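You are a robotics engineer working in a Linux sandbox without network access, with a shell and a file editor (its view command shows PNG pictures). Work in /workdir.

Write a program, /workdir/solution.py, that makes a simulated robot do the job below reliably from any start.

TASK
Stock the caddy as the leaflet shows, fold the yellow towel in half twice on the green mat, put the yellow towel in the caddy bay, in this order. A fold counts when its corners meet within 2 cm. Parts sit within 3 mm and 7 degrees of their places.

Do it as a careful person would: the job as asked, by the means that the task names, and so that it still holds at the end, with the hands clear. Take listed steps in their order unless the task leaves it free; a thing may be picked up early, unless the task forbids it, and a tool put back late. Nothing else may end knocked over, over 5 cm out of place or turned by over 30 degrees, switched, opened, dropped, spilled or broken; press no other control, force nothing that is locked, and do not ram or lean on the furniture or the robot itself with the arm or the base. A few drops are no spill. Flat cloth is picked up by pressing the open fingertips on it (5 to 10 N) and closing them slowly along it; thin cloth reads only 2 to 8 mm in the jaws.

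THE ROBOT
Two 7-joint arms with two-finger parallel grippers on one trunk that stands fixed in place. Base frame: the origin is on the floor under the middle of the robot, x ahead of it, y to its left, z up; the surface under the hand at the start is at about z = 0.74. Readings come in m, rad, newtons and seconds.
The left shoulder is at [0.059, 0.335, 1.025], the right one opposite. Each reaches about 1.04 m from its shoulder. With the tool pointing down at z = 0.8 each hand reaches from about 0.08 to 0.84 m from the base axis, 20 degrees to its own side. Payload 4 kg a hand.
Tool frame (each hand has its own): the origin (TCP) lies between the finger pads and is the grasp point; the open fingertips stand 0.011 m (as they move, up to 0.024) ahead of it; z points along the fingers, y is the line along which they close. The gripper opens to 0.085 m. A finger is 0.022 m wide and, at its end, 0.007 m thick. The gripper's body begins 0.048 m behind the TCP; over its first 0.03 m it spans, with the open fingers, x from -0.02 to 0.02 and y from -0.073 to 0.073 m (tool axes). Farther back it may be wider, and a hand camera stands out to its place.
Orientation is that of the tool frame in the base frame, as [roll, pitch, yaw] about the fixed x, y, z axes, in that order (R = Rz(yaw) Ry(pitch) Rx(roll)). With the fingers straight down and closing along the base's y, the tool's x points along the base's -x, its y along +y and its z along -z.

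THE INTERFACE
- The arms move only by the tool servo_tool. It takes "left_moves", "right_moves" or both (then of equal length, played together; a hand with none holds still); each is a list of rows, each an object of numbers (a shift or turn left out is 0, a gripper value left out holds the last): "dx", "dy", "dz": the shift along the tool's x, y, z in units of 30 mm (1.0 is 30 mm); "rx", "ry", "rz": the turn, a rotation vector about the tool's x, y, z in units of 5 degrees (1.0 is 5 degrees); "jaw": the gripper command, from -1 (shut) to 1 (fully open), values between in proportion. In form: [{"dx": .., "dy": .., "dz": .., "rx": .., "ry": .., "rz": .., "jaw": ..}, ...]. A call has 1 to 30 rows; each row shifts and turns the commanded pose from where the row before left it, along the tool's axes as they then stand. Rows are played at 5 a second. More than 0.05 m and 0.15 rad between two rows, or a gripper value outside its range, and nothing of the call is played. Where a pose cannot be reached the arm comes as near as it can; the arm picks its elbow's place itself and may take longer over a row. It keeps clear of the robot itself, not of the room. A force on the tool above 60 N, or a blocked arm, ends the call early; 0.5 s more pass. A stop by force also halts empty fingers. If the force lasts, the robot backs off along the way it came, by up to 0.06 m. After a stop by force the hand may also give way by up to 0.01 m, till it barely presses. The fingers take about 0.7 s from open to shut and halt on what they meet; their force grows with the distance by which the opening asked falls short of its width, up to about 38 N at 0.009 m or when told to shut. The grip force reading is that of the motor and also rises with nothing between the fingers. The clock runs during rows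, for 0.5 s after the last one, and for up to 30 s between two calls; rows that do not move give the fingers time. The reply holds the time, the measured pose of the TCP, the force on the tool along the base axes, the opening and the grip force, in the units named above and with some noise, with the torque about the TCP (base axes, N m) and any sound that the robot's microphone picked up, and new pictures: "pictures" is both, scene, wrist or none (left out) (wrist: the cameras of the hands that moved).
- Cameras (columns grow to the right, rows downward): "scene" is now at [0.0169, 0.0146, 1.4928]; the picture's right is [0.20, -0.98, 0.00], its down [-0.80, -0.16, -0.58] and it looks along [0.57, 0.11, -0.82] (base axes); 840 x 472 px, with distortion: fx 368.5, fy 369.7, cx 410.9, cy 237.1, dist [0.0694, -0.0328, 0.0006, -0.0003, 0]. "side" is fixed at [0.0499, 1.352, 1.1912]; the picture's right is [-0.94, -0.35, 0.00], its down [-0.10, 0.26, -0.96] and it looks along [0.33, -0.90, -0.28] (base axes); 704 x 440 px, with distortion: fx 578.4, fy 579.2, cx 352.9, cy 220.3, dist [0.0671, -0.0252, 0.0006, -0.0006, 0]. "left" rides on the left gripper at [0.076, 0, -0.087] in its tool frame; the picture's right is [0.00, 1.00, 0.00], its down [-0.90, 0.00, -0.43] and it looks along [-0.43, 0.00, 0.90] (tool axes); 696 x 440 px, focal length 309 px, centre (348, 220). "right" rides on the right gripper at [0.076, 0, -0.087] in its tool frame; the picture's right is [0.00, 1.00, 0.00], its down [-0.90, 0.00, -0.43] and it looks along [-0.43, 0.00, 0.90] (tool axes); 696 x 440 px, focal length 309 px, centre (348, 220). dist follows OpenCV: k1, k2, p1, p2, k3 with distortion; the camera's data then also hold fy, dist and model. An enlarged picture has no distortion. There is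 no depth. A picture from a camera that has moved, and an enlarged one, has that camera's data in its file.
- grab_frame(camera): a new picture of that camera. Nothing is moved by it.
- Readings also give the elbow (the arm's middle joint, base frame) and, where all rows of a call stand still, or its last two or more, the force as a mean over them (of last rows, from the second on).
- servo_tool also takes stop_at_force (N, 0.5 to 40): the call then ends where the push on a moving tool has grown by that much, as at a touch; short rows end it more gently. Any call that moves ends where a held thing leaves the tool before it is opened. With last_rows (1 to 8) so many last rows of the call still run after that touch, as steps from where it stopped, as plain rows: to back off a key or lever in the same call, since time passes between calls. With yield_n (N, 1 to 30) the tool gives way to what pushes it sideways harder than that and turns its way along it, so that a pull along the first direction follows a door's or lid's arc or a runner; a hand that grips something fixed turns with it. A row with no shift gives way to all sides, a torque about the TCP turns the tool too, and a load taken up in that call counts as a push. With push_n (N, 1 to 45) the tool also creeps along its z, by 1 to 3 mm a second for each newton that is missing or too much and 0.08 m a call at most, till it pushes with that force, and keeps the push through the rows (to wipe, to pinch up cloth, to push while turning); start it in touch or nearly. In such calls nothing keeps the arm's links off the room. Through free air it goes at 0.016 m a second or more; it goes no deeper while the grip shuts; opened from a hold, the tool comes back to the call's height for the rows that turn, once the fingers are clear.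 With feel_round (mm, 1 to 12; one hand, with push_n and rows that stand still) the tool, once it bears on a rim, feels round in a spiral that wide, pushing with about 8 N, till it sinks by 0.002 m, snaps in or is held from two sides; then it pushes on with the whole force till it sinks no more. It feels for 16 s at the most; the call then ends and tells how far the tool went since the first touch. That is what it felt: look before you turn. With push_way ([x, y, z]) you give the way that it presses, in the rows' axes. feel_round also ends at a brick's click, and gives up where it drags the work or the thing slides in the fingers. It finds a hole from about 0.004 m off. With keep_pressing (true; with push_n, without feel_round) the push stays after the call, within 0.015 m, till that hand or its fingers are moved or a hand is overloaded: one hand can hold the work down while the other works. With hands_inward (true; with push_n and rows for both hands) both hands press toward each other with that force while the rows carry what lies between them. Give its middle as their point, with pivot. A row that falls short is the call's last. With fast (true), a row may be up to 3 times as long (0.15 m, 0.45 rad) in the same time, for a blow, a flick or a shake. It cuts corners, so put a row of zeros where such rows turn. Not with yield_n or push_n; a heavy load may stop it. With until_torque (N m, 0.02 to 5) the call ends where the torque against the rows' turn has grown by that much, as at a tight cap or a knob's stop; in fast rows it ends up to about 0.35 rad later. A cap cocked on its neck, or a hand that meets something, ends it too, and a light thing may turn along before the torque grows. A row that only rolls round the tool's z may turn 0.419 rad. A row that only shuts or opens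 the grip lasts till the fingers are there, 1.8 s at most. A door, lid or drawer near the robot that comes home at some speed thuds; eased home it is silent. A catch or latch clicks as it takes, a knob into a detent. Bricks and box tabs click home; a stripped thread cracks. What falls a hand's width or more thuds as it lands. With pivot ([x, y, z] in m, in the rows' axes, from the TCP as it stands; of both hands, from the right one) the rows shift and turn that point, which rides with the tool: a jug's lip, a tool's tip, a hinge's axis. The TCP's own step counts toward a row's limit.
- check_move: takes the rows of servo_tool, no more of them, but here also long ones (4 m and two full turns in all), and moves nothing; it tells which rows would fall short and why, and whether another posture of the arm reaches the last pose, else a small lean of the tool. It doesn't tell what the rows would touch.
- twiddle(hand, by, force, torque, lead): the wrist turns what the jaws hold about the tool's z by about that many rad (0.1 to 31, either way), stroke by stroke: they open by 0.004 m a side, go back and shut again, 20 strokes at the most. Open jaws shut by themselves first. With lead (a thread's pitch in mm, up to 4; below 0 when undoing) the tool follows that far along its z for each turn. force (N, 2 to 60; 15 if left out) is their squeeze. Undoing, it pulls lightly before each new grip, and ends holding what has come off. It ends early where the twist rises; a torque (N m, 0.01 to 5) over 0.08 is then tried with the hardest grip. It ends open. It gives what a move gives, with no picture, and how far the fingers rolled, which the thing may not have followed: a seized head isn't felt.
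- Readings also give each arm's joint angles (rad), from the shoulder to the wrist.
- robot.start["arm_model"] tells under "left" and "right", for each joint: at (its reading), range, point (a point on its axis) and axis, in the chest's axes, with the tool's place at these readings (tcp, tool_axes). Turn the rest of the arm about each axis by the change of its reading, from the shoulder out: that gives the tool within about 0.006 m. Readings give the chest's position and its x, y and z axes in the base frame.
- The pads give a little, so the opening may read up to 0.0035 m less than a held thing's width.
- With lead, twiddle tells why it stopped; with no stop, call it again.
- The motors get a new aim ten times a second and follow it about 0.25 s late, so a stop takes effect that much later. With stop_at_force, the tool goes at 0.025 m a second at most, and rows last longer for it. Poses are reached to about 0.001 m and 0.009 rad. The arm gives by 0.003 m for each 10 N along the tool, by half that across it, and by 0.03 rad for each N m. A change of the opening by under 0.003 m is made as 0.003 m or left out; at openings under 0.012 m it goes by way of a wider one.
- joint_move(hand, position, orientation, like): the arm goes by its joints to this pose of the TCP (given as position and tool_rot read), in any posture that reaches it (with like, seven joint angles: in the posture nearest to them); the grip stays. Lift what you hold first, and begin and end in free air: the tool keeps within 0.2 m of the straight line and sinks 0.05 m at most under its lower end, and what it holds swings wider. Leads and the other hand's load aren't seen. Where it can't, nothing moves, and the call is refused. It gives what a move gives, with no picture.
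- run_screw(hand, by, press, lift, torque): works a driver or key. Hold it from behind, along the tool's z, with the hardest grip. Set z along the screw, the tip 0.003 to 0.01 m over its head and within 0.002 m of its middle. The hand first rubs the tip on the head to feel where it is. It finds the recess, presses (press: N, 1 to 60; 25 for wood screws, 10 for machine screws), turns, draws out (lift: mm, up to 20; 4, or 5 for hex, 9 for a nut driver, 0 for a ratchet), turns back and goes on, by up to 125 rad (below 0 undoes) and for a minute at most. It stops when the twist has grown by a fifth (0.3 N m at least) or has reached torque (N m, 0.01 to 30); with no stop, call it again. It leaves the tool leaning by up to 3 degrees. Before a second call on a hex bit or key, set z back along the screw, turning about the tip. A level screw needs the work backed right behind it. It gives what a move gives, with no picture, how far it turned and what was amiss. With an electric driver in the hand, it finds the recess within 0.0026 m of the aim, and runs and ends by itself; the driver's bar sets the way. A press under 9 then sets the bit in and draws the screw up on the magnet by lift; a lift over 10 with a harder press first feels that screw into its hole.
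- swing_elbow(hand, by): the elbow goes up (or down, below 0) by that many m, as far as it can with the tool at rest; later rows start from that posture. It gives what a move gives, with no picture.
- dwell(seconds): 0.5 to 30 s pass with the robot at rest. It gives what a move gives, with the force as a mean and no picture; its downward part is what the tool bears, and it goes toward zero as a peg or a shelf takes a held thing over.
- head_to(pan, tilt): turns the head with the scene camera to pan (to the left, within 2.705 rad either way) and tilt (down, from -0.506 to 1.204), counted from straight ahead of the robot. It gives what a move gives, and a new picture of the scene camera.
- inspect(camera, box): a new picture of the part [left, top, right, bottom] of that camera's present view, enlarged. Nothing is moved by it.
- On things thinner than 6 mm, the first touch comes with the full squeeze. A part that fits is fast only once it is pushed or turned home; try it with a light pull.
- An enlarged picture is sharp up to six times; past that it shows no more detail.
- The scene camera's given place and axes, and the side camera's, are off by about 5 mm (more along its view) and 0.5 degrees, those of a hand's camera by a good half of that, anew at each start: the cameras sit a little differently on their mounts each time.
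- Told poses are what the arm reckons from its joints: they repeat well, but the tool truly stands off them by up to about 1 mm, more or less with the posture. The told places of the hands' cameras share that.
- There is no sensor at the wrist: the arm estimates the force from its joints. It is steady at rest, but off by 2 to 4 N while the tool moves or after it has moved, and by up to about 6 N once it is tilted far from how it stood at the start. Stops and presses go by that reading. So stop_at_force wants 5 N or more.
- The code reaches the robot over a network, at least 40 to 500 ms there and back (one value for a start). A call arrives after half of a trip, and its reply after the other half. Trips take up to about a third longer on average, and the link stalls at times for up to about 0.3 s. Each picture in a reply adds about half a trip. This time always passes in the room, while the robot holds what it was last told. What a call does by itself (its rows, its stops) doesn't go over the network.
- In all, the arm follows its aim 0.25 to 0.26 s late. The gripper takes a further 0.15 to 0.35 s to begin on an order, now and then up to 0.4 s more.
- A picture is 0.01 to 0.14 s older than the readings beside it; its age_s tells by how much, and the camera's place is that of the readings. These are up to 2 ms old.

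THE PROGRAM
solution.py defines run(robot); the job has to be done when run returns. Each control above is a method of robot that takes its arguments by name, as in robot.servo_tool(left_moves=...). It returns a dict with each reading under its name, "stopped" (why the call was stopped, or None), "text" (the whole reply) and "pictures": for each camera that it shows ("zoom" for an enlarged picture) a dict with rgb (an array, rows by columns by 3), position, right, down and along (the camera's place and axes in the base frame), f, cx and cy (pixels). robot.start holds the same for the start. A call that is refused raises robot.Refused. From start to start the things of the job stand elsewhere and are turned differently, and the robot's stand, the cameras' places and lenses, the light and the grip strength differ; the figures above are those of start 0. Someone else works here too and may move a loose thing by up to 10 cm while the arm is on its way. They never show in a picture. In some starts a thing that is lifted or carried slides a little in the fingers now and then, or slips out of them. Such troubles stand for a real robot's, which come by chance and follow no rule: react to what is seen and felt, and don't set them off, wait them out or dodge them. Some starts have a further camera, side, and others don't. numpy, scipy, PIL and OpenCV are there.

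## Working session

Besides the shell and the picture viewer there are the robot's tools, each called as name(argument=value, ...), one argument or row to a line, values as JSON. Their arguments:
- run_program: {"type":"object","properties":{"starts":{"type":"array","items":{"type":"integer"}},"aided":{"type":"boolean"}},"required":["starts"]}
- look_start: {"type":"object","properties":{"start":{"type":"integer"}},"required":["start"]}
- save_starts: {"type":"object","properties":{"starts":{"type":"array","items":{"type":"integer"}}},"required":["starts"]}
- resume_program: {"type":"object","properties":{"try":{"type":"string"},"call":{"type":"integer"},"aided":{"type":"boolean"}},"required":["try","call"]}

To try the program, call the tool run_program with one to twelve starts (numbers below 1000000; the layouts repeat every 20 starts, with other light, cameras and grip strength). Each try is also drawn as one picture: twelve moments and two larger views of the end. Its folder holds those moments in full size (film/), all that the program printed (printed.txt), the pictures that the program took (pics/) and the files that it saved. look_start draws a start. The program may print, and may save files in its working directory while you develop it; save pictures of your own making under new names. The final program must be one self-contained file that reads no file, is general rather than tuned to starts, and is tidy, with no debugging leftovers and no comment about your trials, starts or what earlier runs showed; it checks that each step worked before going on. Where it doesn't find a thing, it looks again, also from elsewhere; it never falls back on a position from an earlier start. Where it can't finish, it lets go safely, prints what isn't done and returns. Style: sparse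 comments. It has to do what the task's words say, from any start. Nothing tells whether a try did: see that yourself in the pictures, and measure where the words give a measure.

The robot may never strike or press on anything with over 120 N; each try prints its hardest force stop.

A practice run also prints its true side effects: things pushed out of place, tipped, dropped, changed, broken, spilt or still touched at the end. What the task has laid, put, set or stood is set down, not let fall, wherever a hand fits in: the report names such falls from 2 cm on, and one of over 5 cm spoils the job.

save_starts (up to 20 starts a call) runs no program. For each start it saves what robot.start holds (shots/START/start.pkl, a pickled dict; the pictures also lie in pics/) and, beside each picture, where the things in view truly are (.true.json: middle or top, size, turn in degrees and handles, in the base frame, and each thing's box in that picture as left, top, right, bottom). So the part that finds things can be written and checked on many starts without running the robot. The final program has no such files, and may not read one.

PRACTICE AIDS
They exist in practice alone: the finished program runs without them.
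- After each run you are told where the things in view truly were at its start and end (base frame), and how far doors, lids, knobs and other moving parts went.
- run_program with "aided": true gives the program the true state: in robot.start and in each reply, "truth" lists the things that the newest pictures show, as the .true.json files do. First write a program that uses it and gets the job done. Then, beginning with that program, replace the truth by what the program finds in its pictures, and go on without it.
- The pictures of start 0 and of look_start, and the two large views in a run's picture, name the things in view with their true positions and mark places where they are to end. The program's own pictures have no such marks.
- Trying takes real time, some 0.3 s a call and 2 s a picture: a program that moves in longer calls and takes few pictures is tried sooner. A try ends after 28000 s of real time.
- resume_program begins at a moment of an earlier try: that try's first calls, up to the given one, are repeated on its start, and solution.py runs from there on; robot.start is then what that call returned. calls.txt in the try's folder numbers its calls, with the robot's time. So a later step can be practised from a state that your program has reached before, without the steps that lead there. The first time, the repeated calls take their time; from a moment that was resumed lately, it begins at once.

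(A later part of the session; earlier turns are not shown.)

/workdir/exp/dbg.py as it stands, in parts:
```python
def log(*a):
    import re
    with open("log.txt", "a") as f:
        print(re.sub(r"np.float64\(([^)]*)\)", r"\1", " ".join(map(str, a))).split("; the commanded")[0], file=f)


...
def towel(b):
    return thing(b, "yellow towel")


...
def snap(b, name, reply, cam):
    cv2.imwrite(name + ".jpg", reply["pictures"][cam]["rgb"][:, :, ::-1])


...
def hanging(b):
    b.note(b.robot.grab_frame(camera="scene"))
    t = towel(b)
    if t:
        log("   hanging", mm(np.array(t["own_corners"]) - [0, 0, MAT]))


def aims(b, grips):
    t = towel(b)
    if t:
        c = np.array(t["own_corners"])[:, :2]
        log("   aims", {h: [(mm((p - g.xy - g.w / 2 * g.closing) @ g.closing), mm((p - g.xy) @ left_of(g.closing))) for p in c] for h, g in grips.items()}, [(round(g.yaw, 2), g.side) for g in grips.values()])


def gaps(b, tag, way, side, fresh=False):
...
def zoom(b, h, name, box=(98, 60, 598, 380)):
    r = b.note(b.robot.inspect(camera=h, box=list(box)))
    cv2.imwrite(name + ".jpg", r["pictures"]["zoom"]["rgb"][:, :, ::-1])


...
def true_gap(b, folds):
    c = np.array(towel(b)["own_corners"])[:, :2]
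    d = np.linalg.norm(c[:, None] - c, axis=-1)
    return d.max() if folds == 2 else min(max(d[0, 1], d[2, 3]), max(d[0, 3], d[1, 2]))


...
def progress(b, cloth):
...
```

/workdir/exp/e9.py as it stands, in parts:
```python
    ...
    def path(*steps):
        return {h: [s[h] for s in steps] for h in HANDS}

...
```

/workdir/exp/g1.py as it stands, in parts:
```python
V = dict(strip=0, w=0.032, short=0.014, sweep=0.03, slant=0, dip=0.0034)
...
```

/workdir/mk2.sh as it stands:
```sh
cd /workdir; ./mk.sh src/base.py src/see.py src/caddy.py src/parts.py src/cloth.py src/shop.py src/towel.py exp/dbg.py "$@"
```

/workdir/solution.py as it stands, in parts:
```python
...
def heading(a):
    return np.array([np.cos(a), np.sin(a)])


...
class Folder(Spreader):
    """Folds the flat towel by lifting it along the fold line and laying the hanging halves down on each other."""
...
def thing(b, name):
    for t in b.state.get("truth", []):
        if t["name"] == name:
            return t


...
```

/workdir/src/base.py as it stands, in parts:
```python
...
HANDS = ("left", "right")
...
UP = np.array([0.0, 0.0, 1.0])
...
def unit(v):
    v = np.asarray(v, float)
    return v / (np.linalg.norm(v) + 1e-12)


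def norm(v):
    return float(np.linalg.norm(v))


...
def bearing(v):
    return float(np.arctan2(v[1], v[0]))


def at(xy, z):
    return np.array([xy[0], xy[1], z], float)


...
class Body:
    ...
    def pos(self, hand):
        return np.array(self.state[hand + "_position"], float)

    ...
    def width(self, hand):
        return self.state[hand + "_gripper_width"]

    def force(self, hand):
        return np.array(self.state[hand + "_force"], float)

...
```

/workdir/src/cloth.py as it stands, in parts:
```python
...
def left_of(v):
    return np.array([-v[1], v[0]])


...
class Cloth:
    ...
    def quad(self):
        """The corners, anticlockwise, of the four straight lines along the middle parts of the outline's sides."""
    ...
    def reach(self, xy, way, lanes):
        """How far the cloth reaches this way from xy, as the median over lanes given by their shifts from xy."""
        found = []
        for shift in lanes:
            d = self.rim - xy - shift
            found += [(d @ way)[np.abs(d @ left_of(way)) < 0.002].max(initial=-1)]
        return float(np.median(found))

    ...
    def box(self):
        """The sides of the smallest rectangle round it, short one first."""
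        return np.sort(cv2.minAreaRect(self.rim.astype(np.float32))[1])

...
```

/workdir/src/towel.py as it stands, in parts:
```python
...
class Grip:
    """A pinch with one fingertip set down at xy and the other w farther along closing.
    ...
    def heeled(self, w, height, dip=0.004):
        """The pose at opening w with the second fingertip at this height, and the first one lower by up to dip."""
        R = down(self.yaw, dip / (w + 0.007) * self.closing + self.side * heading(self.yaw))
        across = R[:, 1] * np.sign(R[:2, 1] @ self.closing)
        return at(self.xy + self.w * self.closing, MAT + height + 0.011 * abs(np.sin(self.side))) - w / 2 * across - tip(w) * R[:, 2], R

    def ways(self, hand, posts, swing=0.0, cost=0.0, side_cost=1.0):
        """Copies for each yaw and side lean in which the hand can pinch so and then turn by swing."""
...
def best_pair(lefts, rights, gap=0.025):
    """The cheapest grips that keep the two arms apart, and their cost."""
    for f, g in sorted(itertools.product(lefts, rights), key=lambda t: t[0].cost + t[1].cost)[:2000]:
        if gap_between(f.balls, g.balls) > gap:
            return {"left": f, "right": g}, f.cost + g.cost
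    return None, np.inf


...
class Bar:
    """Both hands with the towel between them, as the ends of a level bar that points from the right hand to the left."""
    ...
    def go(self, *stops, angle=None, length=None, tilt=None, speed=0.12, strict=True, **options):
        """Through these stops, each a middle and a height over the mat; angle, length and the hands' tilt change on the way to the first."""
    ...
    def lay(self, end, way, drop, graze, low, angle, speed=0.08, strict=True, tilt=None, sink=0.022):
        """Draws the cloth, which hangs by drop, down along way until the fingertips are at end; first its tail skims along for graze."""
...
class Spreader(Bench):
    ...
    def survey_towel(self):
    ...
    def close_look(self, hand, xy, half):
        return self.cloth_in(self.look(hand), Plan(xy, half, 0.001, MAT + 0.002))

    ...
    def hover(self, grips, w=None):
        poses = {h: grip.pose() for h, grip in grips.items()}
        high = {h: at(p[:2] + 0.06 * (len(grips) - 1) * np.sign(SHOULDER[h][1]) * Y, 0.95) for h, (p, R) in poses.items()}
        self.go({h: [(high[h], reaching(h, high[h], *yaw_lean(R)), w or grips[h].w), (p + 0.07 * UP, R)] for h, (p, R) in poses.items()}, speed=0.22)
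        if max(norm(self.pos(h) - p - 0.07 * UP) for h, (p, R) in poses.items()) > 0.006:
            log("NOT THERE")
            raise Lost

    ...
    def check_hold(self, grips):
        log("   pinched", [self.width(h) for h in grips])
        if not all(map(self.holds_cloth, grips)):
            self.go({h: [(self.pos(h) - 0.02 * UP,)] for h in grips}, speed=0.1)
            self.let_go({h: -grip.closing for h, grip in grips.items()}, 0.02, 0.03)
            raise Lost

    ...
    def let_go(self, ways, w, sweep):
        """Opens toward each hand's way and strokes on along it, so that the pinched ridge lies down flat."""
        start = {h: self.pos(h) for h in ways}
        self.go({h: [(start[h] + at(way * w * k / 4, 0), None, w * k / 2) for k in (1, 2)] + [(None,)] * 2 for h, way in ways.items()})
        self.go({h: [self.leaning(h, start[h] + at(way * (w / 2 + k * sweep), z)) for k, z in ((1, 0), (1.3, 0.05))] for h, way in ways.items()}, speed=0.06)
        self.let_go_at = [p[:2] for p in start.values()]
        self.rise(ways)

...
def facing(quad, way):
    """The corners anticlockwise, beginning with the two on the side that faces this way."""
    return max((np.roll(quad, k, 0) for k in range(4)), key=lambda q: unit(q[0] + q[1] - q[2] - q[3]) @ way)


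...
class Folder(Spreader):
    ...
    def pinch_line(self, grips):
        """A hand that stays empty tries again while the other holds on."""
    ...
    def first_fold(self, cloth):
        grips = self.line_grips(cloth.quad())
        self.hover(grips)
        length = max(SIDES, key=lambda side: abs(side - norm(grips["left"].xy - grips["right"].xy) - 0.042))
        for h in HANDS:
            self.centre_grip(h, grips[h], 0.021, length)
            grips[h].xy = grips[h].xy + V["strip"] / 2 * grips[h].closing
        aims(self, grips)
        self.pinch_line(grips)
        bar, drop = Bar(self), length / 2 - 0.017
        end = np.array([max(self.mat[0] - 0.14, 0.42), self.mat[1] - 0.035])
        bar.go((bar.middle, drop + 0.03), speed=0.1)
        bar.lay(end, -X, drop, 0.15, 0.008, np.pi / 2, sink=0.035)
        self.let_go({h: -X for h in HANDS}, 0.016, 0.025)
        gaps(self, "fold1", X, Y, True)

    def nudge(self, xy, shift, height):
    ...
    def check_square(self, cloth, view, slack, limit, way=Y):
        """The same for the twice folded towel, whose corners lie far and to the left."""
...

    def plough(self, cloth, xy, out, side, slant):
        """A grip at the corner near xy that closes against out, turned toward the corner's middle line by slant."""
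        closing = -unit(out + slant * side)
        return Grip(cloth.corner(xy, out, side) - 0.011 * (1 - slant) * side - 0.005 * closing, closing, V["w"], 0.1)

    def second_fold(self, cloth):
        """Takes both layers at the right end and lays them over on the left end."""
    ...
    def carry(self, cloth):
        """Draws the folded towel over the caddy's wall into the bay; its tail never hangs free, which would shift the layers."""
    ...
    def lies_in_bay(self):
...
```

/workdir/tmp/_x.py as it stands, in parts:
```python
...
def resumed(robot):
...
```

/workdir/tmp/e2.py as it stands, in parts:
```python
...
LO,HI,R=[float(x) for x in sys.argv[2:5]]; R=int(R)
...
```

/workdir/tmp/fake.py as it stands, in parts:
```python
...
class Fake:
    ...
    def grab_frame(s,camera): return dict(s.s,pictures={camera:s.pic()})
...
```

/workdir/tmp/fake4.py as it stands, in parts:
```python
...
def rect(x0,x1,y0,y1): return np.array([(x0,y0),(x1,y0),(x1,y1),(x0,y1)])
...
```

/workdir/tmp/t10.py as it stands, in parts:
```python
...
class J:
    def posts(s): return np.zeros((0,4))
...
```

View /workdir/tmp/m.png

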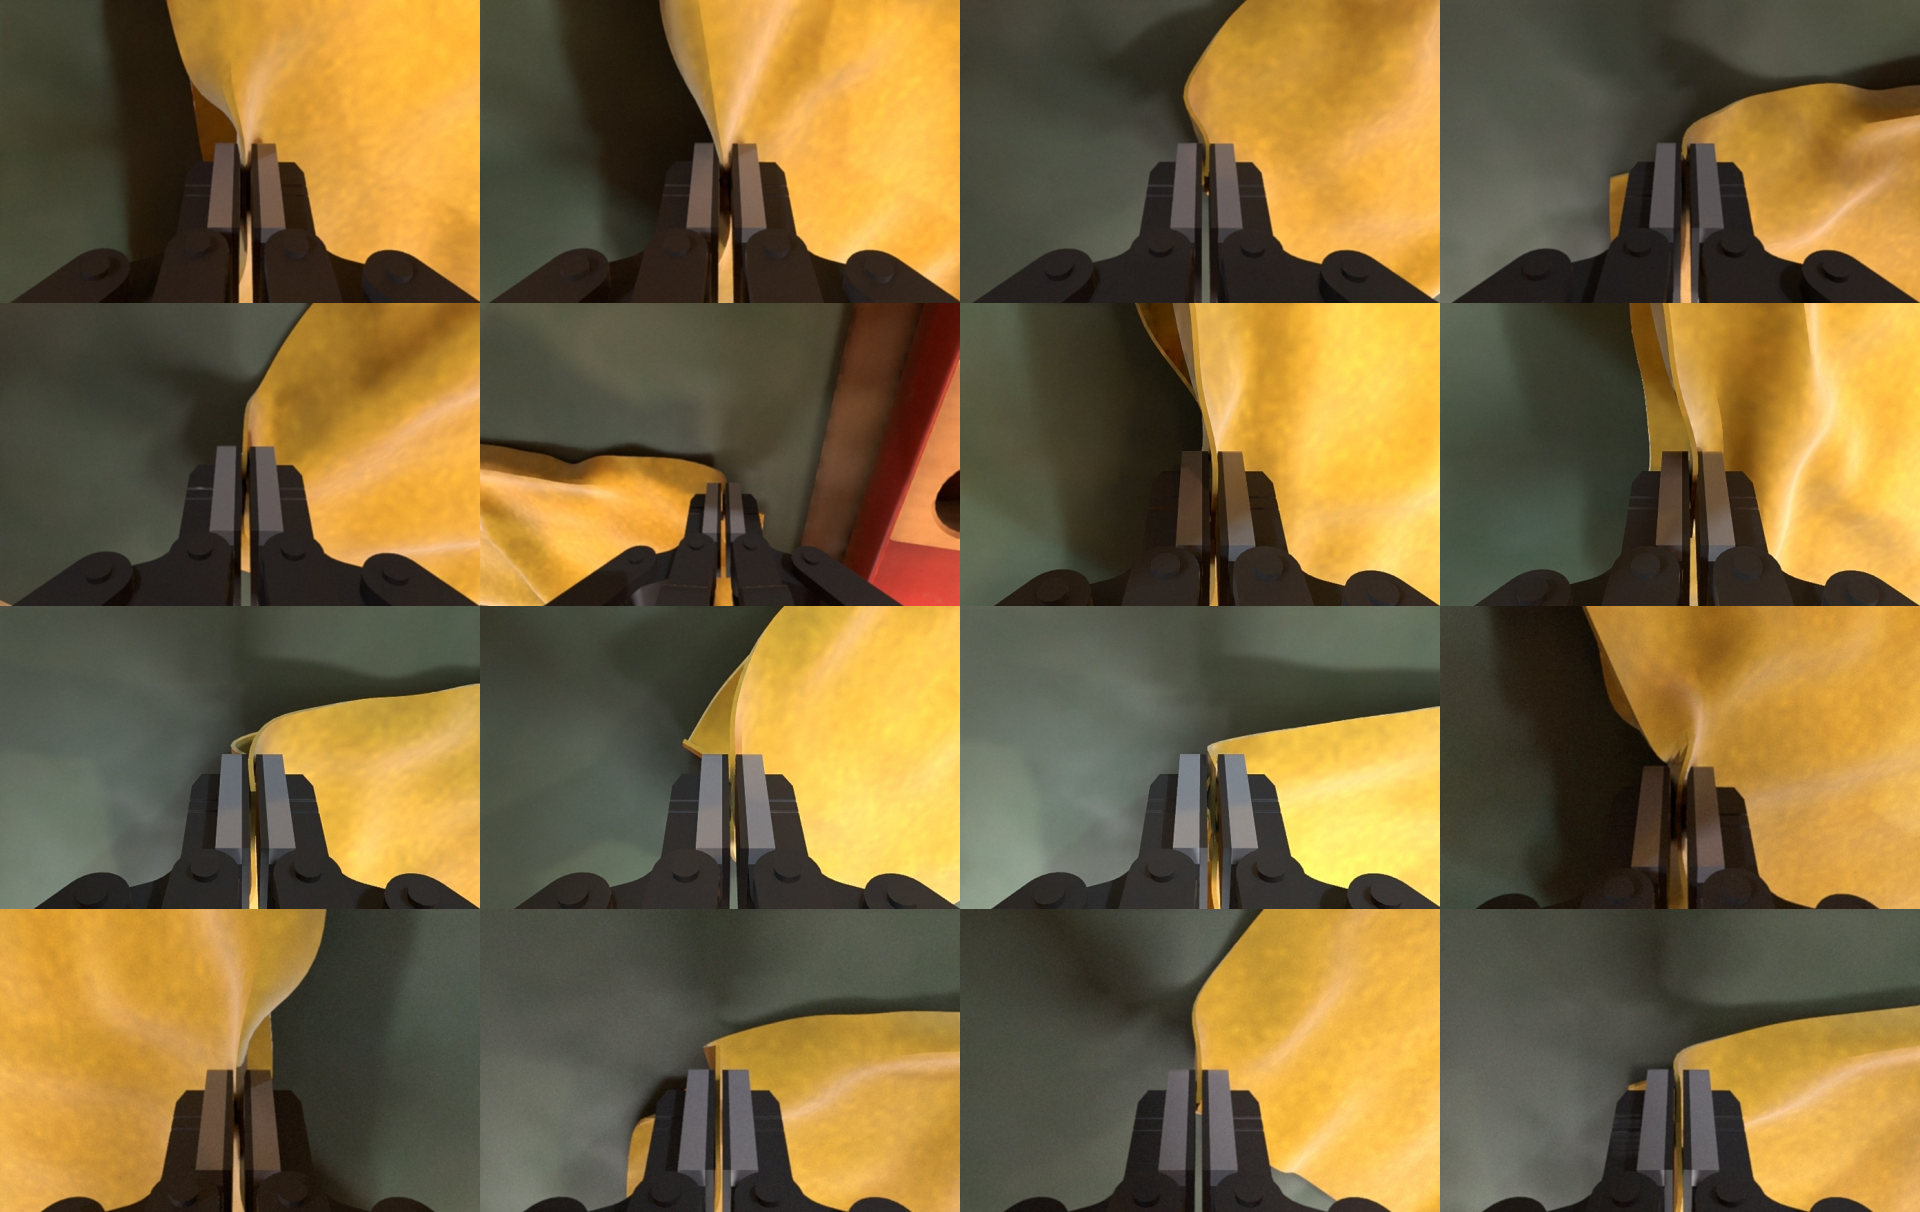

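```bash
cd /workdir && ls *.bak src/*.bak 2>/dev/null; f=$(ls towel_v079.py.bak src/towel_v079.py.bak 2>/dev/null); awk '/def second_fold/,/def take_square/' $f; cat exp/s4.py mk4.sh; cat exp/r2.py
```

```text
cloth_v069.py.bak
src/towel_v054.py.bak
src/towel_v055.py.bak
src/towel_v058.py.bak
src/towel_v060.py.bak
src/towel_v064.py.bak
towel_v067.py.bak
towel_v069.py.bak
towel_v073.py.bak
towel_v076.py.bak
towel_v078.py.bak
towel_v079.py.bak
    def second_fold(self, cloth):
        """A pinch from above would take one layer alone at the open edge, so the right hand ploughs in there from the side."""
        a, b, c, d = facing(cloth.quad(), Y)
        across = unit(a + b - c - d)
        back, swing = -left_of(across), wrap(np.pi / 2 - bearing(across))
        lanes = np.outer(np.linspace(-0.008, 0.008, 3), back)

        def toe(cloth, xy, inward):
            return xy - inward * (cloth.reach(xy, -inward, lanes) + 0.007)

        right = Grip(toe(cloth, (c + d) / 2 + V["shift"] * back, across), across, V["w"], 0.1)
        left = Grip((a + b) / 2 - 0.013 * across - 0.022 * back, back, 0.044)
        if V["both"]:
            left = Grip(toe(cloth, (a + b) / 2 + V["shift"] * back, -across), -across, 0.033, 0.1)
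        grips, _ = best_pair(left.ways("left", self.posts(), swing), right.ways("right", self.posts(), swing))
        if not grips:
            raise Lost
        log("   plough", [(round(g.yaw, 2), g.side) for g in grips.values()])
        self.hover(grips)
        for h, g in grips.items():
            if g.tilt:
                close = self.close_look(h, g.xy, 0.08)
                log("   toe moved", mm((toe(close, g.xy, g.closing) - g.xy) @ g.closing))
                if not close.found or norm(toe(close, g.xy, g.closing) - g.xy) > 0.015:
                    raise Lost
                g.xy = toe(close, g.xy, g.closing)
            else:
                self.centre_grip(h, g, 0.013)
        aims(self, grips)
        self.clamp({h: g for h, g in grips.items() if g.tilt}, 4)
        if not V["both"]:
            self.pinch_line({"left": grips["left"]})
        zoom(self, "right", "zh%02d" % self.round)
        self.depth = cloth.box()[1] / 2
        bar, drop = Bar(self), self.depth - 0.017
        end, angle = np.array([max(placed(self.caddy, BAY)[0] - 0.06, 0.33), self.mat[1] - 0.05]), bar.angle + swing
        bar.go((bar.middle, drop + 0.03), speed=0.1)
        hanging(self)
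        snap(self, "hang%02d" % self.round, self.robot.grab_frame(camera="scene"), "scene")
        bar.lay(end, -X, drop, V["graze"], 0.011, angle, sink=V["sink"])
        gaps(self, "laid", X, Y, True)
        self.let_go({"left": np.zeros(2) if V["both"] else -X, "right": np.zeros(2)}, 0.02, V["sweep"])
        gaps(self, "fold2", X, Y, True)

    def clamp(self, grips, lift=12):
        """The inner fingertip holds the layers down while the outer one ploughs in under their edge."""
        self.go({h: [g.heeled(g.w, z) for z in (0.035, 0.01)] for h, g in grips.items()}, speed=0.1)
        paths = {}
        for h, g in grips.items():
            widths = np.linspace(g.w, 0.014, 6)
            paths[h] = [(*g.heeled(g.w, 0.01), g.w)] * 4 + [(*g.heeled(v, 0.01), w) for v, w in zip(widths, [*widths[1:], 0.014])]
        self.go(paths, push_n=5)
        steps = ((0, 0.5), (2, 1), (4, 1.5), (4, 1.5), (4, 2), (4, 2), (4, lift / 2), (4, lift))
        self.go({h: [(self.pos(h) + at(k * g.closing, z) / 1000, None, 0.0) for k, z in steps] for h, g in grips.items()})
        self.check_hold(grips)

    def take_square(self, cloth):


def run(robot):
    b = resumed(robot)
    global LIMIT
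    LIMIT = robot.start["clock"] + 10
    b.fold()
#!/bin/sh
# mk4.sh exp.py "dict"
{ echo; echo; echo "POINTS = $(cat exp/points.json)"; echo "V = dict($2)"; cat exp/res2.py "$1"; } > tmp/_x.py && ./mk2.sh tmp/_x.py


def run(robot):
    b = Folder(robot)
    view = View(robot.start["pictures"]["scene"])
    b.find_caddy()
    guess = b.caddy
    for h in HANDS:
        b.calibrate(h)
    b.mat = find_mat(view)[0] + (b.caddy - guess)[:2]
    log("cal", [b.mount[h].round(5).tolist() for h in HANDS], b.caddy.round(4).tolist(), b.mat.round(4).tolist())
    b.stocked = list(range(8))
    try:
        b.fold()
    except Unfinished as e:
        log("UNFINISHED", e)
    gaps(b, "end", X, Y, True)
```

```bash
cd /workdir && cat src/shop.py; cat tmp/fake4.py
```

```text
class Unfinished(Exception):
    pass


class Bench(Body):
    """The robot at the table: where things stand, and moves that keep clear of them."""

    def __init__(self, robot):
        super().__init__(robot)
        self.mount = {h: np.zeros(6) for h in HANDS}
        self.caddy = None
        self.loose, self.stocked = [], []

    def look(self, hand):
        return View(self.note(self.robot.grab_frame(camera=hand))["pictures"][hand]).corrected(self.mount[hand])

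    def hole(self, i):
        return placed(self.caddy, HOLES[i, :2])

    def posts(self):
        """What stands on the table, as upright cylinders; the strip behind the caddy is left to the leaflet."""
        parts = self.loose + [(LEAFLET[i], self.hole(i)) for i in self.stocked]
        walls = np.r_[np.linspace((-1, 1), (1, 1), 24), np.linspace((-1, -1), (1, -1), 24), np.linspace((-1, -1), (-1, 1), 18)] * (CADDY_HALF - 0.008)
        return np.array([(*xy, kind.radius, FLOOR + kind.height) for kind, xy in parts] + [(*xy, 0.008, 0.774) for xy in placed(self.caddy, walls)] +
                        [(*placed(self.caddy, (0.27 + 0.27 * (z - TABLE), y)), 0.02, z) for y in np.arange(-0.3, 0.2, 0.02) for z in (0.8, 0.9, 1.005)])

    def route(self, hand, p, R, w, load=None):
        """Waypoints up, across and down to a pose, as low as the things on the table allow; load is the radius and the drop of a held part."""
        posts, ends = self.posts(), ((self.pos(hand), self.rot(hand)), (p, R))
        for z in np.arange(min(q[2] for q, _ in ends), 1.2, 0.015):
            tops = [(q, S) if z <= q[2] else (at(q, z), reaching(hand, at(q, z), *yaw_lean(S))) for q, S in ends]
            line = np.linspace(*(unwound(hand, *top) for top in tops), 24)[1:-1]
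            balls = np.concatenate([hand_balls(q[:3], down(q[3], q[4:]), max(w, self.width(hand))) for q in line])
            if gap_to_posts(balls, posts) > 0.015 and (not load or gap_to_posts(np.c_[line[:, :2], line[:, 2] - load[1], np.zeros(len(line))], posts + [0, 0, load[0] + 0.01, 0]) > 0.015):
                break
        return [tops[0], (*tops[1], None if load else w), (p, R)]

    def fly(self, hand, p, R, w, speed=0.24):
        self.go({hand: self.route(hand, p, R, w)}, speed)
        return norm(self.pos(hand) - p) < 0.004

    def park(self, hand):
        p = at(self.caddy[:2] + (-0.05, 0.42), 1.05) if hand == "left" else np.array([0.42, self.caddy[1] - 0.25, 1.05])
        self.fly(hand, p, reaching(hand, p, outward(hand, p) + np.pi), MAX_OPEN)

    def scene_views(self):
        """Pictures of the table from the head, turned more and more ways."""
        yield View(self.note(self.robot.grab_frame(camera="scene"))["pictures"]["scene"])
        aside = {h: at((0.35, 1.5 * SHOULDER[h][1]), 1.12) for h in HANDS}
        self.go({h: [self.leaning(h, at(self.pos(h), 1.12)), (p, reaching(h, p, outward(h, p) + np.pi))] for h, p in aside.items()})
        for pan in (0.0, -0.5, 0.5):
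            yield View(self.note(self.robot.head_to(pan=pan, tilt=0.95))["pictures"]["scene"])

    def find_caddy(self):
        for view in self.scene_views():
            self.caddy, match = caddy_guess(view)
            if match > 0.7:
                return
        raise Unfinished("the caddy was not found")

    def calibrate(self, hand):
        """Looks at the caddy's empty holes from several sides, which places both the caddy and the hand's camera."""
        self.park(HANDS[hand == "left"])
        for attempt in range(3):
            block, views = at(placed(self.caddy, BLOCK_MIDDLE), BLOCK), []
            for yaw, distance in ((-1.5, 0.13), (0, 0.2), (1.5, 0.13), (-0.7, 0.16), (0.7, 0.16))[:3 + 2 * attempt]:
                self.fly(hand, *eye_pose(hand, block, outward(hand, block) + np.pi + yaw, distance), MAX_OPEN)
                views.append(self.look(hand))
            fit = mount_error(views, self.caddy)
            if fit:
                self.mount[hand], self.caddy = fit
                return
            self.park(hand)
            self.find_caddy()
        raise Unfinished("the caddy's holes were not found")


class Stocker(Bench):
    """Moves the parts into the caddy with the right hand."""

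    def parts_view(self):
        return PartsView(self.look("right"), placed(self.caddy, (0.04, -0.23)), self.width("right"))

    def survey_parts(self):
        wanted = [kind for i, kind in enumerate(LEAFLET) if i not in self.stocked]
        views = []
        for y in (-0.235, -0.17, -0.3):
            for x in (0.16, 0.02, -0.13):
                self.fly("right", *eye_pose("right", at(placed(self.caddy, (x, y)), 0.8), np.pi / 2, 0.31, 0.0), MAX_OPEN)
                views.append(self.parts_view())
            self.loose = find_parts(views, wanted, placed(self.caddy, (0.03, -0.21)), self.caddy)
            if len(self.loose) == len(wanted):
                break
        plugs = [xy for kind, xy in self.loose if kind is PLUG]
        if len(plugs) == 2:
            self.rack_turn = bearing(plugs[0] - plugs[1])

    def plan_grip(self, i, xy):
        """The hand's orientation at the part and at its hole, such that both are in reach and clear of the other things."""
        kind, posts = LEAFLET[i], self.posts()

        def ways(p, w, lean, yaws):
            for yaw in yaws:
                R = down(yaw, -lean * heading(yaw))
                if abs(roll("right", p, yaw)) < 2.5 and in_reach("right", p, R, 0.02) and in_reach("right", p + 0.06 * UP, R, 0.01):
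                    gap = min(gap_to_posts(hand_balls(p - s * R[:, 2], R, w), posts[(posts[:, 3] > 0.78)]) for s in (0, 0.03, 0.06))
                    yield 0.05 * abs(roll("right", p, yaw)) + 100 * max(0, 0.015 - gap), yaw, R

        # The leaflet shows the plugs' flats along the caddy's sides.
        twist = self.caddy[2] - self.rack_turn if kind is PLUG else 0.0
        yaws, options = np.radians(np.arange(0, 360, 10)), []
        for lean in (0, 0.1, -0.1, 0.2, -0.2, 0.3, -0.3, 0.4, -0.4, 0.5, 0.6):
            if options and min(o[0] for o in options) < abs(lean):
                break
            takes = ways(at(xy, kind.foot + kind.grip), kind.freed + 0.008, lean, yaws)
            puts = list(ways(at(self.hole(i), FLOOR + kind.grip), kind.freed, lean, yaws + twist))
            options += [(a[0] + b[0] + abs(lean) + 0.02 * abs(a[1] - b[1]), a[2], b[2]) for a in takes for b in puts
                        if kind is not PLUG or abs(wrap(6 * (b[1] - a[1] - twist))) < 0.1]
        if not options:
            raise Unfinished("the " + kind.name + " is out of reach")
        return min(options, key=lambda o: o[0])[1:]

    def holds_part(self, kind):
        return abs(self.width("right") - kind.held) < 0.004

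    def back_off(self, kind):
        p, R = self.pos("right"), self.rot("right")
        self.move("right", w=kind.freed)
        self.move("right", p - max(0.065, kind.height - kind.grip + 0.045) * R[:, 2], speed=0.1)

    def take(self, kind, xy, R):
        above = at(xy, kind.foot + kind.height)
        self.fly("right", *eye_pose("right", above, yaw_lean(R)[0], 0.09, 0.07), 0.07)
        views = [self.parts_view()]
        xy, match = pinpoint(views, kind, xy)
        log("   top", kind.name, mm(xy), "%.2f" % match)
        w = kind.freed + 0.008
        self.fly("right", at(xy, kind.foot + kind.grip) - 0.075 * R[:, 2], R, max(w, 0.05), speed=0.15)
        views.append(self.parts_view())
        xy, match = pinpoint(views, kind, xy)
        last = likeness(views[1:], kind, xy[None], 0.0015)[0]
        log("   near", (1000 * xy).round(1), "%.2f %.2f" % (match, last))
        if match < 0.07 or last < 0.03:
            return False
        p = at(xy, kind.foot + kind.grip)
        self.go({"right": [(p - 0.06 * R[:, 2], R, w), (None,), (p,)]}, speed=0.1)
        if norm(self.pos("right") - p) < 0.003:
            self.move("right", w=0.0)
        log("   shut", self.width("right"), self.force("right"), mm(self.pos("right") - p))
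        if not self.holds_part(kind):
            self.back_off(kind)
            return False
        self.move("right", p + 0.035 * UP, speed=0.08)
        return self.holds_part(kind)

    def sight_hole(self, i):
        """Updates the caddy's pose from the holes that the right hand's camera sees; False if they aren't there."""
        empty = [j for j in range(len(HOLES)) if j not in self.stocked]
        found = find_holes(self.look("right"), self.caddy, empty, 0.008)
        log("   holes", {j: (1000 * (xy - self.hole(j))).round(1).tolist() for j, xy in found.items()})
        if found:
            self.caddy = fitted(self.caddy, found)
        return bool(found)

    def put(self, i, R):
        kind = LEAFLET[i]
        self.go({"right": self.route("right", at(self.hole(i), BLOCK + 0.018 + kind.grip), R, kind.held, (kind.radius, kind.grip))}, speed=0.15)
        if not self.holds_part(kind):
            return False
        self.sight_hole(i)
        seated = lambda: self.pos("right")[2] - kind.grip < FLOOR + 0.013
        for _ in range(3):
            self.move("right", at(self.hole(i), BLOCK + 0.014 + kind.grip), R, speed=0.05)
            self.move("right", at(self.hole(i), FLOOR - 0.002 + kind.grip), speed=0.025, stop_at_force=7)
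            log("   in", mm(self.pos("right") - at(self.hole(i), FLOOR + kind.grip)), self.force("right"), self.width("right"))
            if not self.holds_part(kind):
                return False
            if not seated():
                self.play({"right": [{"jaw": -1}] * 3}, push_n=8, feel_round=5, push_way=(R.T @ -UP).tolist())
                log("   felt", mm(self.pos("right") - at(self.hole(i), FLOOR + kind.grip)))
            if seated():
                self.back_off(kind)
                return True
            self.move("right", self.pos("right") + 0.015 * UP, speed=0.05)
            self.sight_hole(i)
        raise Unfinished("the " + kind.name + " would not go into its hole")

    def stands_in_hole(self, i):
        """Looks whether the part is in its hole, and takes the caddy's place from it."""
        kind = copy.copy(LEAFLET[i])
        kind.foot = FLOOR
        view = self.parts_view()
        xy, match = pinpoint([view], kind, self.hole(i))
        log("   stands", (1000 * (xy - self.hole(i))).round(1), "%.2f" % match)
        return match > 0.03

    def stock_part(self, i):
        kind = LEAFLET[i]
        for _ in range(5):
            places = [j for j, (k, _) in enumerate(self.loose) if k is kind]
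            if places:
                xy = self.loose.pop(places[0])[1]
                take, put = self.plan_grip(i, xy)
                self.loose.append((kind, xy))
                log("==", i, kind.name, self.state["clock"], [np.degrees([yaw_lean(R)[0], norm(yaw_lean(R)[1])]).round().tolist() for R in (take, put)])
                taken = self.take(kind, xy, take)
                if taken:
                    self.loose.pop()
                if taken and self.put(i, put) and self.stands_in_hole(i):
                    self.stocked.append(i)
                    return
            self.survey_parts()
        raise Unfinished("the " + kind.name + " is not in the caddy")

    def stock(self):
        self.rack_turn = np.pi / 2
        self.survey_parts()
        log("loose", [(k.name[:4], mm(xy)) for k, xy in self.loose])
        for i in range(len(LEAFLET)):
            self.stock_part(i)
import sys,os,time; sys.path.insert(0,'/workdir/tmp')
from fake import *
import solution as S
os.makedirs('/workdir/tmp/f',exist_ok=True); os.chdir('/workdir/tmp/f')

def pic(b,hand,poly,box=(0,0,696,440)):
    k=696/(box[2]-box[0])
    R=b.rot(hand); p=b.pos(hand)
    j=dict(position=p+R@[.076,0,-.087],right=R@[0,1,0],down=R@[-.9,0,-.43],along=R@[-.43,0,.9],f=309*k,cx=(348-box[0])*k,cy=(220-box[1])*k,rgb=np.zeros((440,696,3),np.uint8))
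    j['rgb'][:]=(70,80,65); v=S.View(j)
    cv2.fillPoly(v.rgb,[np.round(v.project([S.at(q,.744) for q in poly])).astype(np.int32)],(200,150,50)); v.rgb+=np.random.randint(0,6,v.rgb.shape,dtype=np.uint8); return j
def rect(x0,x1,y0,y1): return np.array([(x0,y0),(x1,y0),(x1,y1),(x0,y1)])
for k in map(int,sys.argv[1:]):
    r=Fake(k,[]); b=S.Folder(r); c=np.array(S.thing(b,'tractor caddy')['centre']); b.caddy=np.r_[c[:2],0]; m=b.mat=c[:2]+[.025,.345]
    b.stocked=list(range(8))
    half=rect(-.015,.155,-.185,.115)+(max(m[0]-.14,.42),m[1])
    quarter=rect(-.015,.155,-.04,.115)+(max(m[0]-.14,.42),m[1])
    flat=rect(-.15,.15,-.163,.163)+m
    ear=np.array([(-.15,-.163),(.12,-.163),(.15,-.133),(.15,.163),(-.15,.163)])+m
    seq=[rect(-.07,.07,-.1,.1)+m,np.array([(-.15,-.15),(.15,-.15),(.15,.15)])+m,ear,ear,flat,half,rect(-.015,.185,-.04,.155)+(max(m[0]-.14,.42),m[1]),flat,half,quarter,rect(-.085,.085,-.08,.08)+(c[0]-.056,c[1])]
    good=[0,0,0,0,0,0,0,1,0,0,1,1]
    st=dict(i=-1)
    old=b.survey_towel
    def survey():
        st['i']+=1; return old()
    b.survey_towel=survey
    r.grab_frame=lambda camera: dict(r.s,pictures={camera:pic(b,camera if camera!='scene' else 'left',seq[st['i']])})
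    r.inspect=lambda camera,box: dict(r.s,pictures={'zoom':pic(b,camera,seq[st['i']],box)})
    S.LIMIT=9999
    S.bare=lambda *a:0.0
    ob=b.look_in_bay
    def bay():
        st['i']+=1; return ob()
    b.look_in_bay=bay
    os_=r.servo_tool
    def servo(**kw):
        if 'stop_at_force' in kw: kw={h:v[:1] for h,v in kw.items() if 'moves' in h}; kw={h:[dict(x,**{a:x[a]*.1 for a in('dx','dy','dz','rx','ry','rz')}) for x in v] for h,v in kw.items()}
        n=max(len(v) for h,v in kw.items() if 'moves' in h)
        for i in range(n):
            out=os_(**{h:v[i:i+1] for h,v in kw.items() if 'moves' in h}); r.s['clock']=min(r.s['clock'],500); b.state.update(out)
            B={h:S.hand_balls(b.pos(h),b.rot(h),b.width(h)) for h in S.HANDS}
            g=min(S.gap_to_posts(B[h][4:],b.posts()) for h in B); gb=S.gap_between(*[np.r_[B[h],S.arm_balls(h,b.pos(h),b.rot(h))] for h in B])
            rr=max(abs(S.roll(h,b.pos(h),S.yaw_lean(b.rot(h))[0])) for h in B)
            if g<.004 or gb<.005 or rr>2.8: print('   ',st['i'],'gap',round(g,3),round(gb,3),'roll',round(rr,2),S.mm(b.pos('left')),S.mm(b.pos('right')))
        if b.jaw['left']<-.99 or True: r.s['left_gripper_width']=max(r.s['left_gripper_width'],.0035); out['left_gripper_width']=r.s['left_gripper_width']
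        return out
    r.servo_tool=servo; t=time.time(); print(k,m)
    b.fold(); print('  done',st['i'],'%.0fs'%(time.time()-t))
```

```bash
cd /workdir && cp src/towel.py towel_v081.py.bak && python3 - <<'E'
import re
s=open('src/towel.py').read()
i=s.index('    def plough(self'); j=s.index('    def take_square')
new='''    def second_fold(self, cloth):
        """A pinch from above would take one layer alone at the open edge, so the left hand ploughs in there from outside."""
        a, b, c, d = facing(cloth.quad(), X)
        out = unit(a + b - c - d)
        along = left_of(out)

        def middle(xy, inward):
            ahead, behind = (cloth.reach(xy, s * along, np.outer(np.linspace(0.012, 0.05, 8), inward)) for s in (1, -1))
            return xy + (ahead - behind) / 2 * along

        def toe(cloth, xy):
            return xy + out * (cloth.reach(xy, out, np.outer(np.linspace(-0.008, 0.008, 3), along)) + 0.005)

        left = Grip(toe(cloth, middle((a + b) / 2, -out) + V["shift"] * along), -out, V["w"], 0.07)
        right = Grip(middle((c + d) / 2, out) + 0.014 * out - 0.022 * along, along, 0.044)
        grips, _ = best_pair(left.ways("left", self.posts(), side_cost=10.0), right.ways("right", self.posts()))
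        if not grips:
            raise Lost
        log("   plough", [(round(g.yaw, 2), g.side) for g in grips.values()])
        self.hover(grips)
        close = self.close_look("left", grips["left"].xy, 0.08)
        if not close.found or norm(toe(close, grips["left"].xy) - grips["left"].xy) > 0.015:
            raise Lost
        grips["left"].xy = toe(close, grips["left"].xy)
        aims(self, grips)
        self.bite(grips["left"])
        self.pinch_line({"right": grips["right"]})
        self.depth = cloth.box()[1] / 2
        bar, drop = Bar(self), self.depth - 0.017
        angle = bar.angle - bearing(out)
        bar.go((bar.middle, drop + 0.03), speed=0.1)
        hanging(self)
        snap(self, "hang%02d" % self.round, self.robot.grab_frame(camera="scene"), "scene")
        bar.lay(np.array([bar.middle[0], self.mat[1] - 0.13]), -Y, drop, V["graze"], 0.011, angle, sink=V["sink"])
        gaps(self, "laid", Y, X, True)
        self.let_go({"left": X, "right": -Y}, 0.016, V["sweep"])
        gaps(self, "fold2", Y, X, True)

    def bite(self, grip):
        """Ploughs until the jaws are as far apart as both layers make them; the top layer stays up meanwhile."""
        for attempt in range(3):
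            self.clamp({"left": grip}, 4, (V["dip"], 0.002, 0.003)[attempt], attempt)
            zoom(self, "left", "zh%02d_%d" % (self.round, attempt), (198, 160, 498, 350))
            if self.width("left") > 0.0031:
                return
            if not attempt:
                grip.xy, grip.w = grip.xy + 0.012 * grip.closing, grip.w - 0.012
            self.go({"left": [(*grip.heeled(w, 0.007, 0.002), w) for w in np.linspace(0.012, grip.w, 5)]})

    def clamp(self, grips, lift=12, dip=0.004, again=False):
        """The inner fingertip holds the layers down while the outer one ploughs in under their edge."""
        if not again:
            self.go({h: [g.heeled(g.w, z, dip) for z in (0.035, 0.009)] for h, g in grips.items()}, speed=0.1)
        self.go({h: [(*g.heeled(g.w, 0.009 - 0.002 * bool(again), dip), g.w)] * 5 for h, g in grips.items()}, push_n=6)
        rest = {h: self.pos(h)[2] - g.heeled(g.w, 0, dip)[0][2] for h, g in grips.items()}
        paths = {h: [(*g.heeled(w, rest[h], dip * min(1, 0.35 + w / 0.06)), w) for w in np.linspace(g.w, 0.014, 8)[1:]] for h, g in grips.items()}
        self.go(paths, push_n=6)
        log("   rest", [(round(1000 * rest[h], 1), round(1000 * (self.pos(h)[2] - g.heeled(0.014, 0, 0.58 * dip)[0][2]), 1), round(self.force(h)[2], 1)) for h, g in grips.items()])
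        steps = ((0, 0.5), (2, 1), (4, 1.5), (4, 1.5), (4, 2), (4, 2), (4, lift / 2), (4, lift))
        self.go({h: [(self.pos(h) + at(k * g.closing, z) / 1000, None, 0.0) for k, z in steps] for h, g in grips.items()})
        self.check_hold(grips)

'''
s=s[:i]+new+s[j:]
open('src/towel.py','w').write(s)
E
cat > exp/s5.py <<'E'


def run(robot):
    b = resumed(robot)
    b.dice, b.let_go_at, b.laid, b.ironed = np.random.default_rng(0), [], X, []
    b.folds = b.flips = b.tries = b.unfoldings = b.refusals = b.round = 0
    b.first_fold(b.survey_towel())
    b.folds, b.round = 1, 1
    cloth = b.survey_towel()
    progress(b, cloth)
    b.second_fold(cloth)
    b.folds, b.round = 2, 2
    cloth = b.survey_towel()
    progress(b, cloth)
    b.check_square(cloth, b.view, 0.1, 1)
    if true_gap(b, 2) < 0.035:
        b.carry(cloth)
        b.lies_in_bay()
E
sed -i 's/^def run(robot):/V = dict(strip=0, w=0.048, shift=0.008, graze=0.1, sink=0.03, sweep=0.012, dip=0.0036)\n\n\ndef run(robot):/' exp/r2.py
./mk2.sh exp/r2.py && python3 tmp/fake4.py 10 5 7 0 3 1 2>&1 | tail -40
```

```text
    8 gap 0.128 -0.003 roll 1.14 [558, 108, 771] [414, 100, 836]
    8 gap 0.128 -0.003 roll 1.14 [558, 108, 771] [414, 100, 836]
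    8 gap 0.128 -0.003 roll 1.14 [558, 108, 771] [414, 100, 836]
    8 gap 0.129 -0.003 roll 1.14 [556, 108, 772] [414, 100, 836]
    8 gap 0.129 -0.002 roll 1.14 [554, 108, 772] [414, 100, 836]
    8 gap 0.13 -0.002 roll 1.14 [552, 108, 773] [414, 100, 836]
    8 gap 0.131 -0.002 roll 1.14 [549, 108, 774] [414, 100, 836]
    8 gap 0.131 -0.003 roll 1.13 [547, 108, 774] [414, 100, 836]
    8 gap 0.132 -0.003 roll 1.13 [545, 108, 774] [414, 100, 836]
    8 gap 0.132 -0.003 roll 1.13 [542, 108, 775] [414, 100, 836]
    8 gap 0.133 -0.003 roll 1.13 [542, 108, 775] [414, 100, 836]
    8 gap 0.133 -0.004 roll 1.13 [540, 108, 776] [414, 100, 836]
    8 gap 0.134 -0.005 roll 1.13 [538, 108, 776] [414, 100, 836]
    8 gap 0.134 -0.005 roll 1.13 [538, 108, 776] [414, 100, 836]
    8 gap 0.134 -0.005 roll 1.13 [538, 108, 777] [414, 100, 836]
    8 gap 0.134 -0.005 roll 1.13 [538, 108, 777] [414, 100, 836]
    8 gap 0.134 -0.005 roll 1.13 [538, 108, 777] [414, 100, 836]
    8 gap 0.135 -0.005 roll 1.13 [538, 108, 779] [414, 100, 836]
    8 gap 0.135 0.004 roll 1.13 [538, 108, 779] [414, 100, 816]
  done 10 8s
7 [0.5   0.335]
Traceback (most recent call last):
  File "/workdir/tmp/fake4.py", line 48, in <module>
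    b.fold(); print('  done',st['i'],'%.0fs'%(time.time()-t))
    ~~~~~~^^
  File "/workdir/solution.py", line 1633, in fold
    cloth = self.survey_towel()
  File "/workdir/tmp/fake4.py", line 25, in survey
    st['i']+=1; return old()
                       ~~~^^
  File "/workdir/solution.py", line 1114, in survey_towel
    self.view = self.look("left")
                ~~~~~~~~~^^^^^^^^
  File "/workdir/solution.py", line 747, in look
    return View(self.note(self.robot.grab_frame(camera=hand))["pictures"][hand]).corrected(self.mount[hand])
                          ~~~~~~~~~~~~~~~~~~~~~^^^^^^^^^^^^^
  File "/workdir/tmp/fake4.py", line 27, in <lambda>
    r.grab_frame=lambda camera: dict(r.s,pictures={camera:pic(b,camera if camera!='scene' else 'left',seq[st['i']])})
                                                                                                      ~~~^^^^^^^^^
IndexError: list index out of range
```

```bash
cd /workdir && cat > tmp/p4.py <<'E'
import sys; sys.path.insert(0,'/workdir/tmp')
from fake import *
import solution as S
from solution import *
seen=set()
for k in range(20):
    r=Fake(k,[]); b=S.Folder(r); c=np.array(S.thing(b,'tractor caddy')['centre']); b.caddy=np.r_[c[:2],0]; m=b.mat=c[:2]+[.025,.345]
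    if tuple(m.round(2)) in seen: continue
    seen.add(tuple(m.round(2)))
    b.stocked=list(range(8)); posts=b.posts()
    line=[]
    for phi in (0,.2,.35,.5):
      for x0 in (max(m[0]-.14,.42), m[0]-.12):
        out=heading(phi); al=left_of(out)
        O=np.array([x0,m[1]-.035-.08*np.sin(phi)])-.015*out
        L=Grip(O+.17*out,-out,.048,.07); R=Grip(O+.014*out-.022*al,al,.044)
        g,cost=best_pair(L.ways('left',posts,side_cost=10.),R.ways('right',posts),0.03)
        line.append('%5.2f/%5.2f'%(g['left'].side,g['right'].side) if g else '   -/-     ')
    print(k,m.round(2),' | '.join(line))
E
python3 tmp/p4.py
```

```text
0 [0.6  0.34]    -/-      |    -/-      | -0.10/ 0.20 | -0.15/-0.30 |  0.00/-0.30 |  0.00/-0.30 |  0.00/-0.30 |  0.00/-0.30
1 [0.65 0.24] -0.15/-0.30 | -0.15/-0.80 |  0.00/-0.30 |  0.00/-0.45 |  0.00/-0.30 |  0.00/-0.30 |  0.00/-0.30 |  0.00/-0.30
2 [0.6  0.24] -0.15/-0.30 | -0.05/-0.30 |  0.00/-0.30 |  0.00/-0.30 |  0.00/-0.30 |  0.00/-0.30 |  0.00/-0.30 |  0.00/-0.30
3 [0.5  0.28] -0.20/ 0.15 | -0.20/ 0.10 |  0.00/ 0.20 | -0.05/ 0.15 |  0.00/-0.30 |  0.00/ 0.15 |  0.00/-0.30 |  0.00/-0.30
4 [0.55 0.28] -0.20/ 0.15 | -0.30/ 0.15 |  0.00/ 0.20 |  0.00/ 0.20 |  0.00/-0.30 |  0.00/-0.30 |  0.00/-0.30 |  0.00/-0.30
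5 [0.5  0.13]  0.00/-0.30 |  0.00/ 0.20 |  0.00/-0.30 |  0.00/ 0.15 |  0.00/-0.30 |  0.00/-0.30 |  0.00/-0.30 |  0.00/-0.30
7 [0.5  0.34]    -/-      |    -/-      | -0.10/ 0.15 | -0.15/ 0.10 |  0.00/ 0.15 | -0.05/ 0.10 |  0.00/-0.30 |  0.00/ 0.10
10 [0.45 0.28] -0.20/ 0.15 | -0.45/ 0.00 |  0.00/ 0.20 | -0.20/ 0.05 |  0.00/-0.30 | -0.05/ 0.10 |  0.00/-0.30 |  0.00/ 0.10
11 [0.5  0.24] -0.05/ 0.20 | -0.10/ 0.15 |  0.00/ 0.20 |  0.00/ 0.15 |  0.00/-0.30 |  0.00/ 0.10 |  0.00/-0.30 |  0.00/-0.30
12 [0.55 0.18]  0.00/-0.30 |  0.00/-0.30 |  0.00/ 0.20 |  0.00/-0.30 |  0.00/-0.30 |  0.00/-0.30 |  0.00/-0.30 |  0.00/-0.30
13 [0.6  0.28] -0.20/ 0.20 | -0.30/-0.20 |  0.00/-0.30 |  0.00/-0.30 |  0.00/-0.30 |  0.00/-0.30 |  0.00/-0.30 |  0.00/-0.30
18 [0.5  0.18]  0.00/-0.30 |  0.00/ 0.15 |  0.00/ 0.20 |  0.00/ 0.15 |  0.00/-0.30 |  0.00/-0.30 |  0.00/-0.30 |  0.00/-0.30
```

```bash
cd /workdir && python3 - <<'E'
s=open('src/towel.py').read()
s=s.replace('''        end = np.array([max(self.mat[0] - 0.14, 0.42), self.mat[1] - 0.035])
        bar.go((bar.middle, drop + 0.03), speed=0.1)
        bar.lay(end, -X, drop, 0.15, 0.008, np.pi / 2, sink=0.035)
        self.let_go({h: -X for h in HANDS}, 0.016, 0.025)
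        gaps(self, "fold1", X, Y, True)
''','''        end = np.array([max(self.mat[0] - 0.125, 0.42), self.mat[1] - 0.042])
        # Turned so, the next fold line runs between the two arms.
        way = -heading(0.75 * bearing(end - 0.06 * X))
        bar.go((bar.middle, drop + 0.03), speed=0.1)
        bar.lay(end, way, drop, 0.15, 0.008, bearing(-left_of(way)), sink=0.035)
        self.let_go({h: way for h in HANDS}, 0.016, 0.025)
        gaps(self, "fold1", -way, left_of(-way), True)
''')
s=s.replace('''        self.bite(grips["left"])
''','''        self.go({h: [(self.pos(h) - 0.04 * UP,)] for h in HANDS}, speed=0.1)
        self.bite(grips["left"])
''')
s=s.replace("for z in (0.035, 0.009)]","for z in (0.025, 0.009)]")
s=s.replace("grips, _ = best_pair(left.ways(\"left\", self.posts(), side_cost=10.0), right.ways(\"right\", self.posts()))","grips, _ = best_pair(left.ways(\"left\", self.posts(), side_cost=10.0), right.ways(\"right\", self.posts()), 0.03)")
s=s.replace("bar.lay(np.array([bar.middle[0], self.mat[1] - 0.13])","bar.lay(np.array([bar.middle[0] + 0.01, self.mat[1] - 0.14])")
open('src/towel.py','w').write(s)
t=open('tmp/fake4.py').read()
t=t.replace("half=rect(-.015,.155,-.185,.115)+(max(m[0]-.14,.42),m[1])","e=np.array([max(m[0]-.125,.42),m[1]-.042]); o=S.heading(.75*S.bearing(e-(.06,0))); half=rect(-.015,.155,-.15,.15)@np.array([o,S.left_of(o)])+e")
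t=t.replace("quarter=rect(-.015,.155,-.04,.115)+(max(m[0]-.14,.42),m[1])","quarter=rect(-.015,.155,-.15,.005)+(e[0],m[1])")
t=t.replace("rect(-.015,.185,-.04,.155)+(max(m[0]-.14,.42),m[1])","rect(-.015,.185,-.15,.045)+(e[0],m[1])")
open('tmp/fake4.py','w').write(t)
E
./mk2.sh exp/r2.py && python3 tmp/fake4.py 10 5 7 0 3 1 2>&1 | awk 'NR%3==0 || !/gap/' | tail -70
```

```text
10 [0.45  0.285]
  done 10 8s
5 [0.5   0.135]
  done 10 8s
7 [0.5   0.335]
  done 10 8s
0 [0.6   0.335]
  done 10 9s
3 [0.5   0.285]
  done 10 8s
1 [0.65  0.235]
    6 gap 0.211 0.002 roll 0.65 [698, 253, 835] [515, 250, 837]
  done 10 9s
```

```bash
cd /workdir && ./mk4.sh exp/s5.py 'strip=0, w=0.048, shift=0.008, graze=0.1, sink=0.03, sweep=0.012, dip=0.0036'
```

```text
(no output)
```

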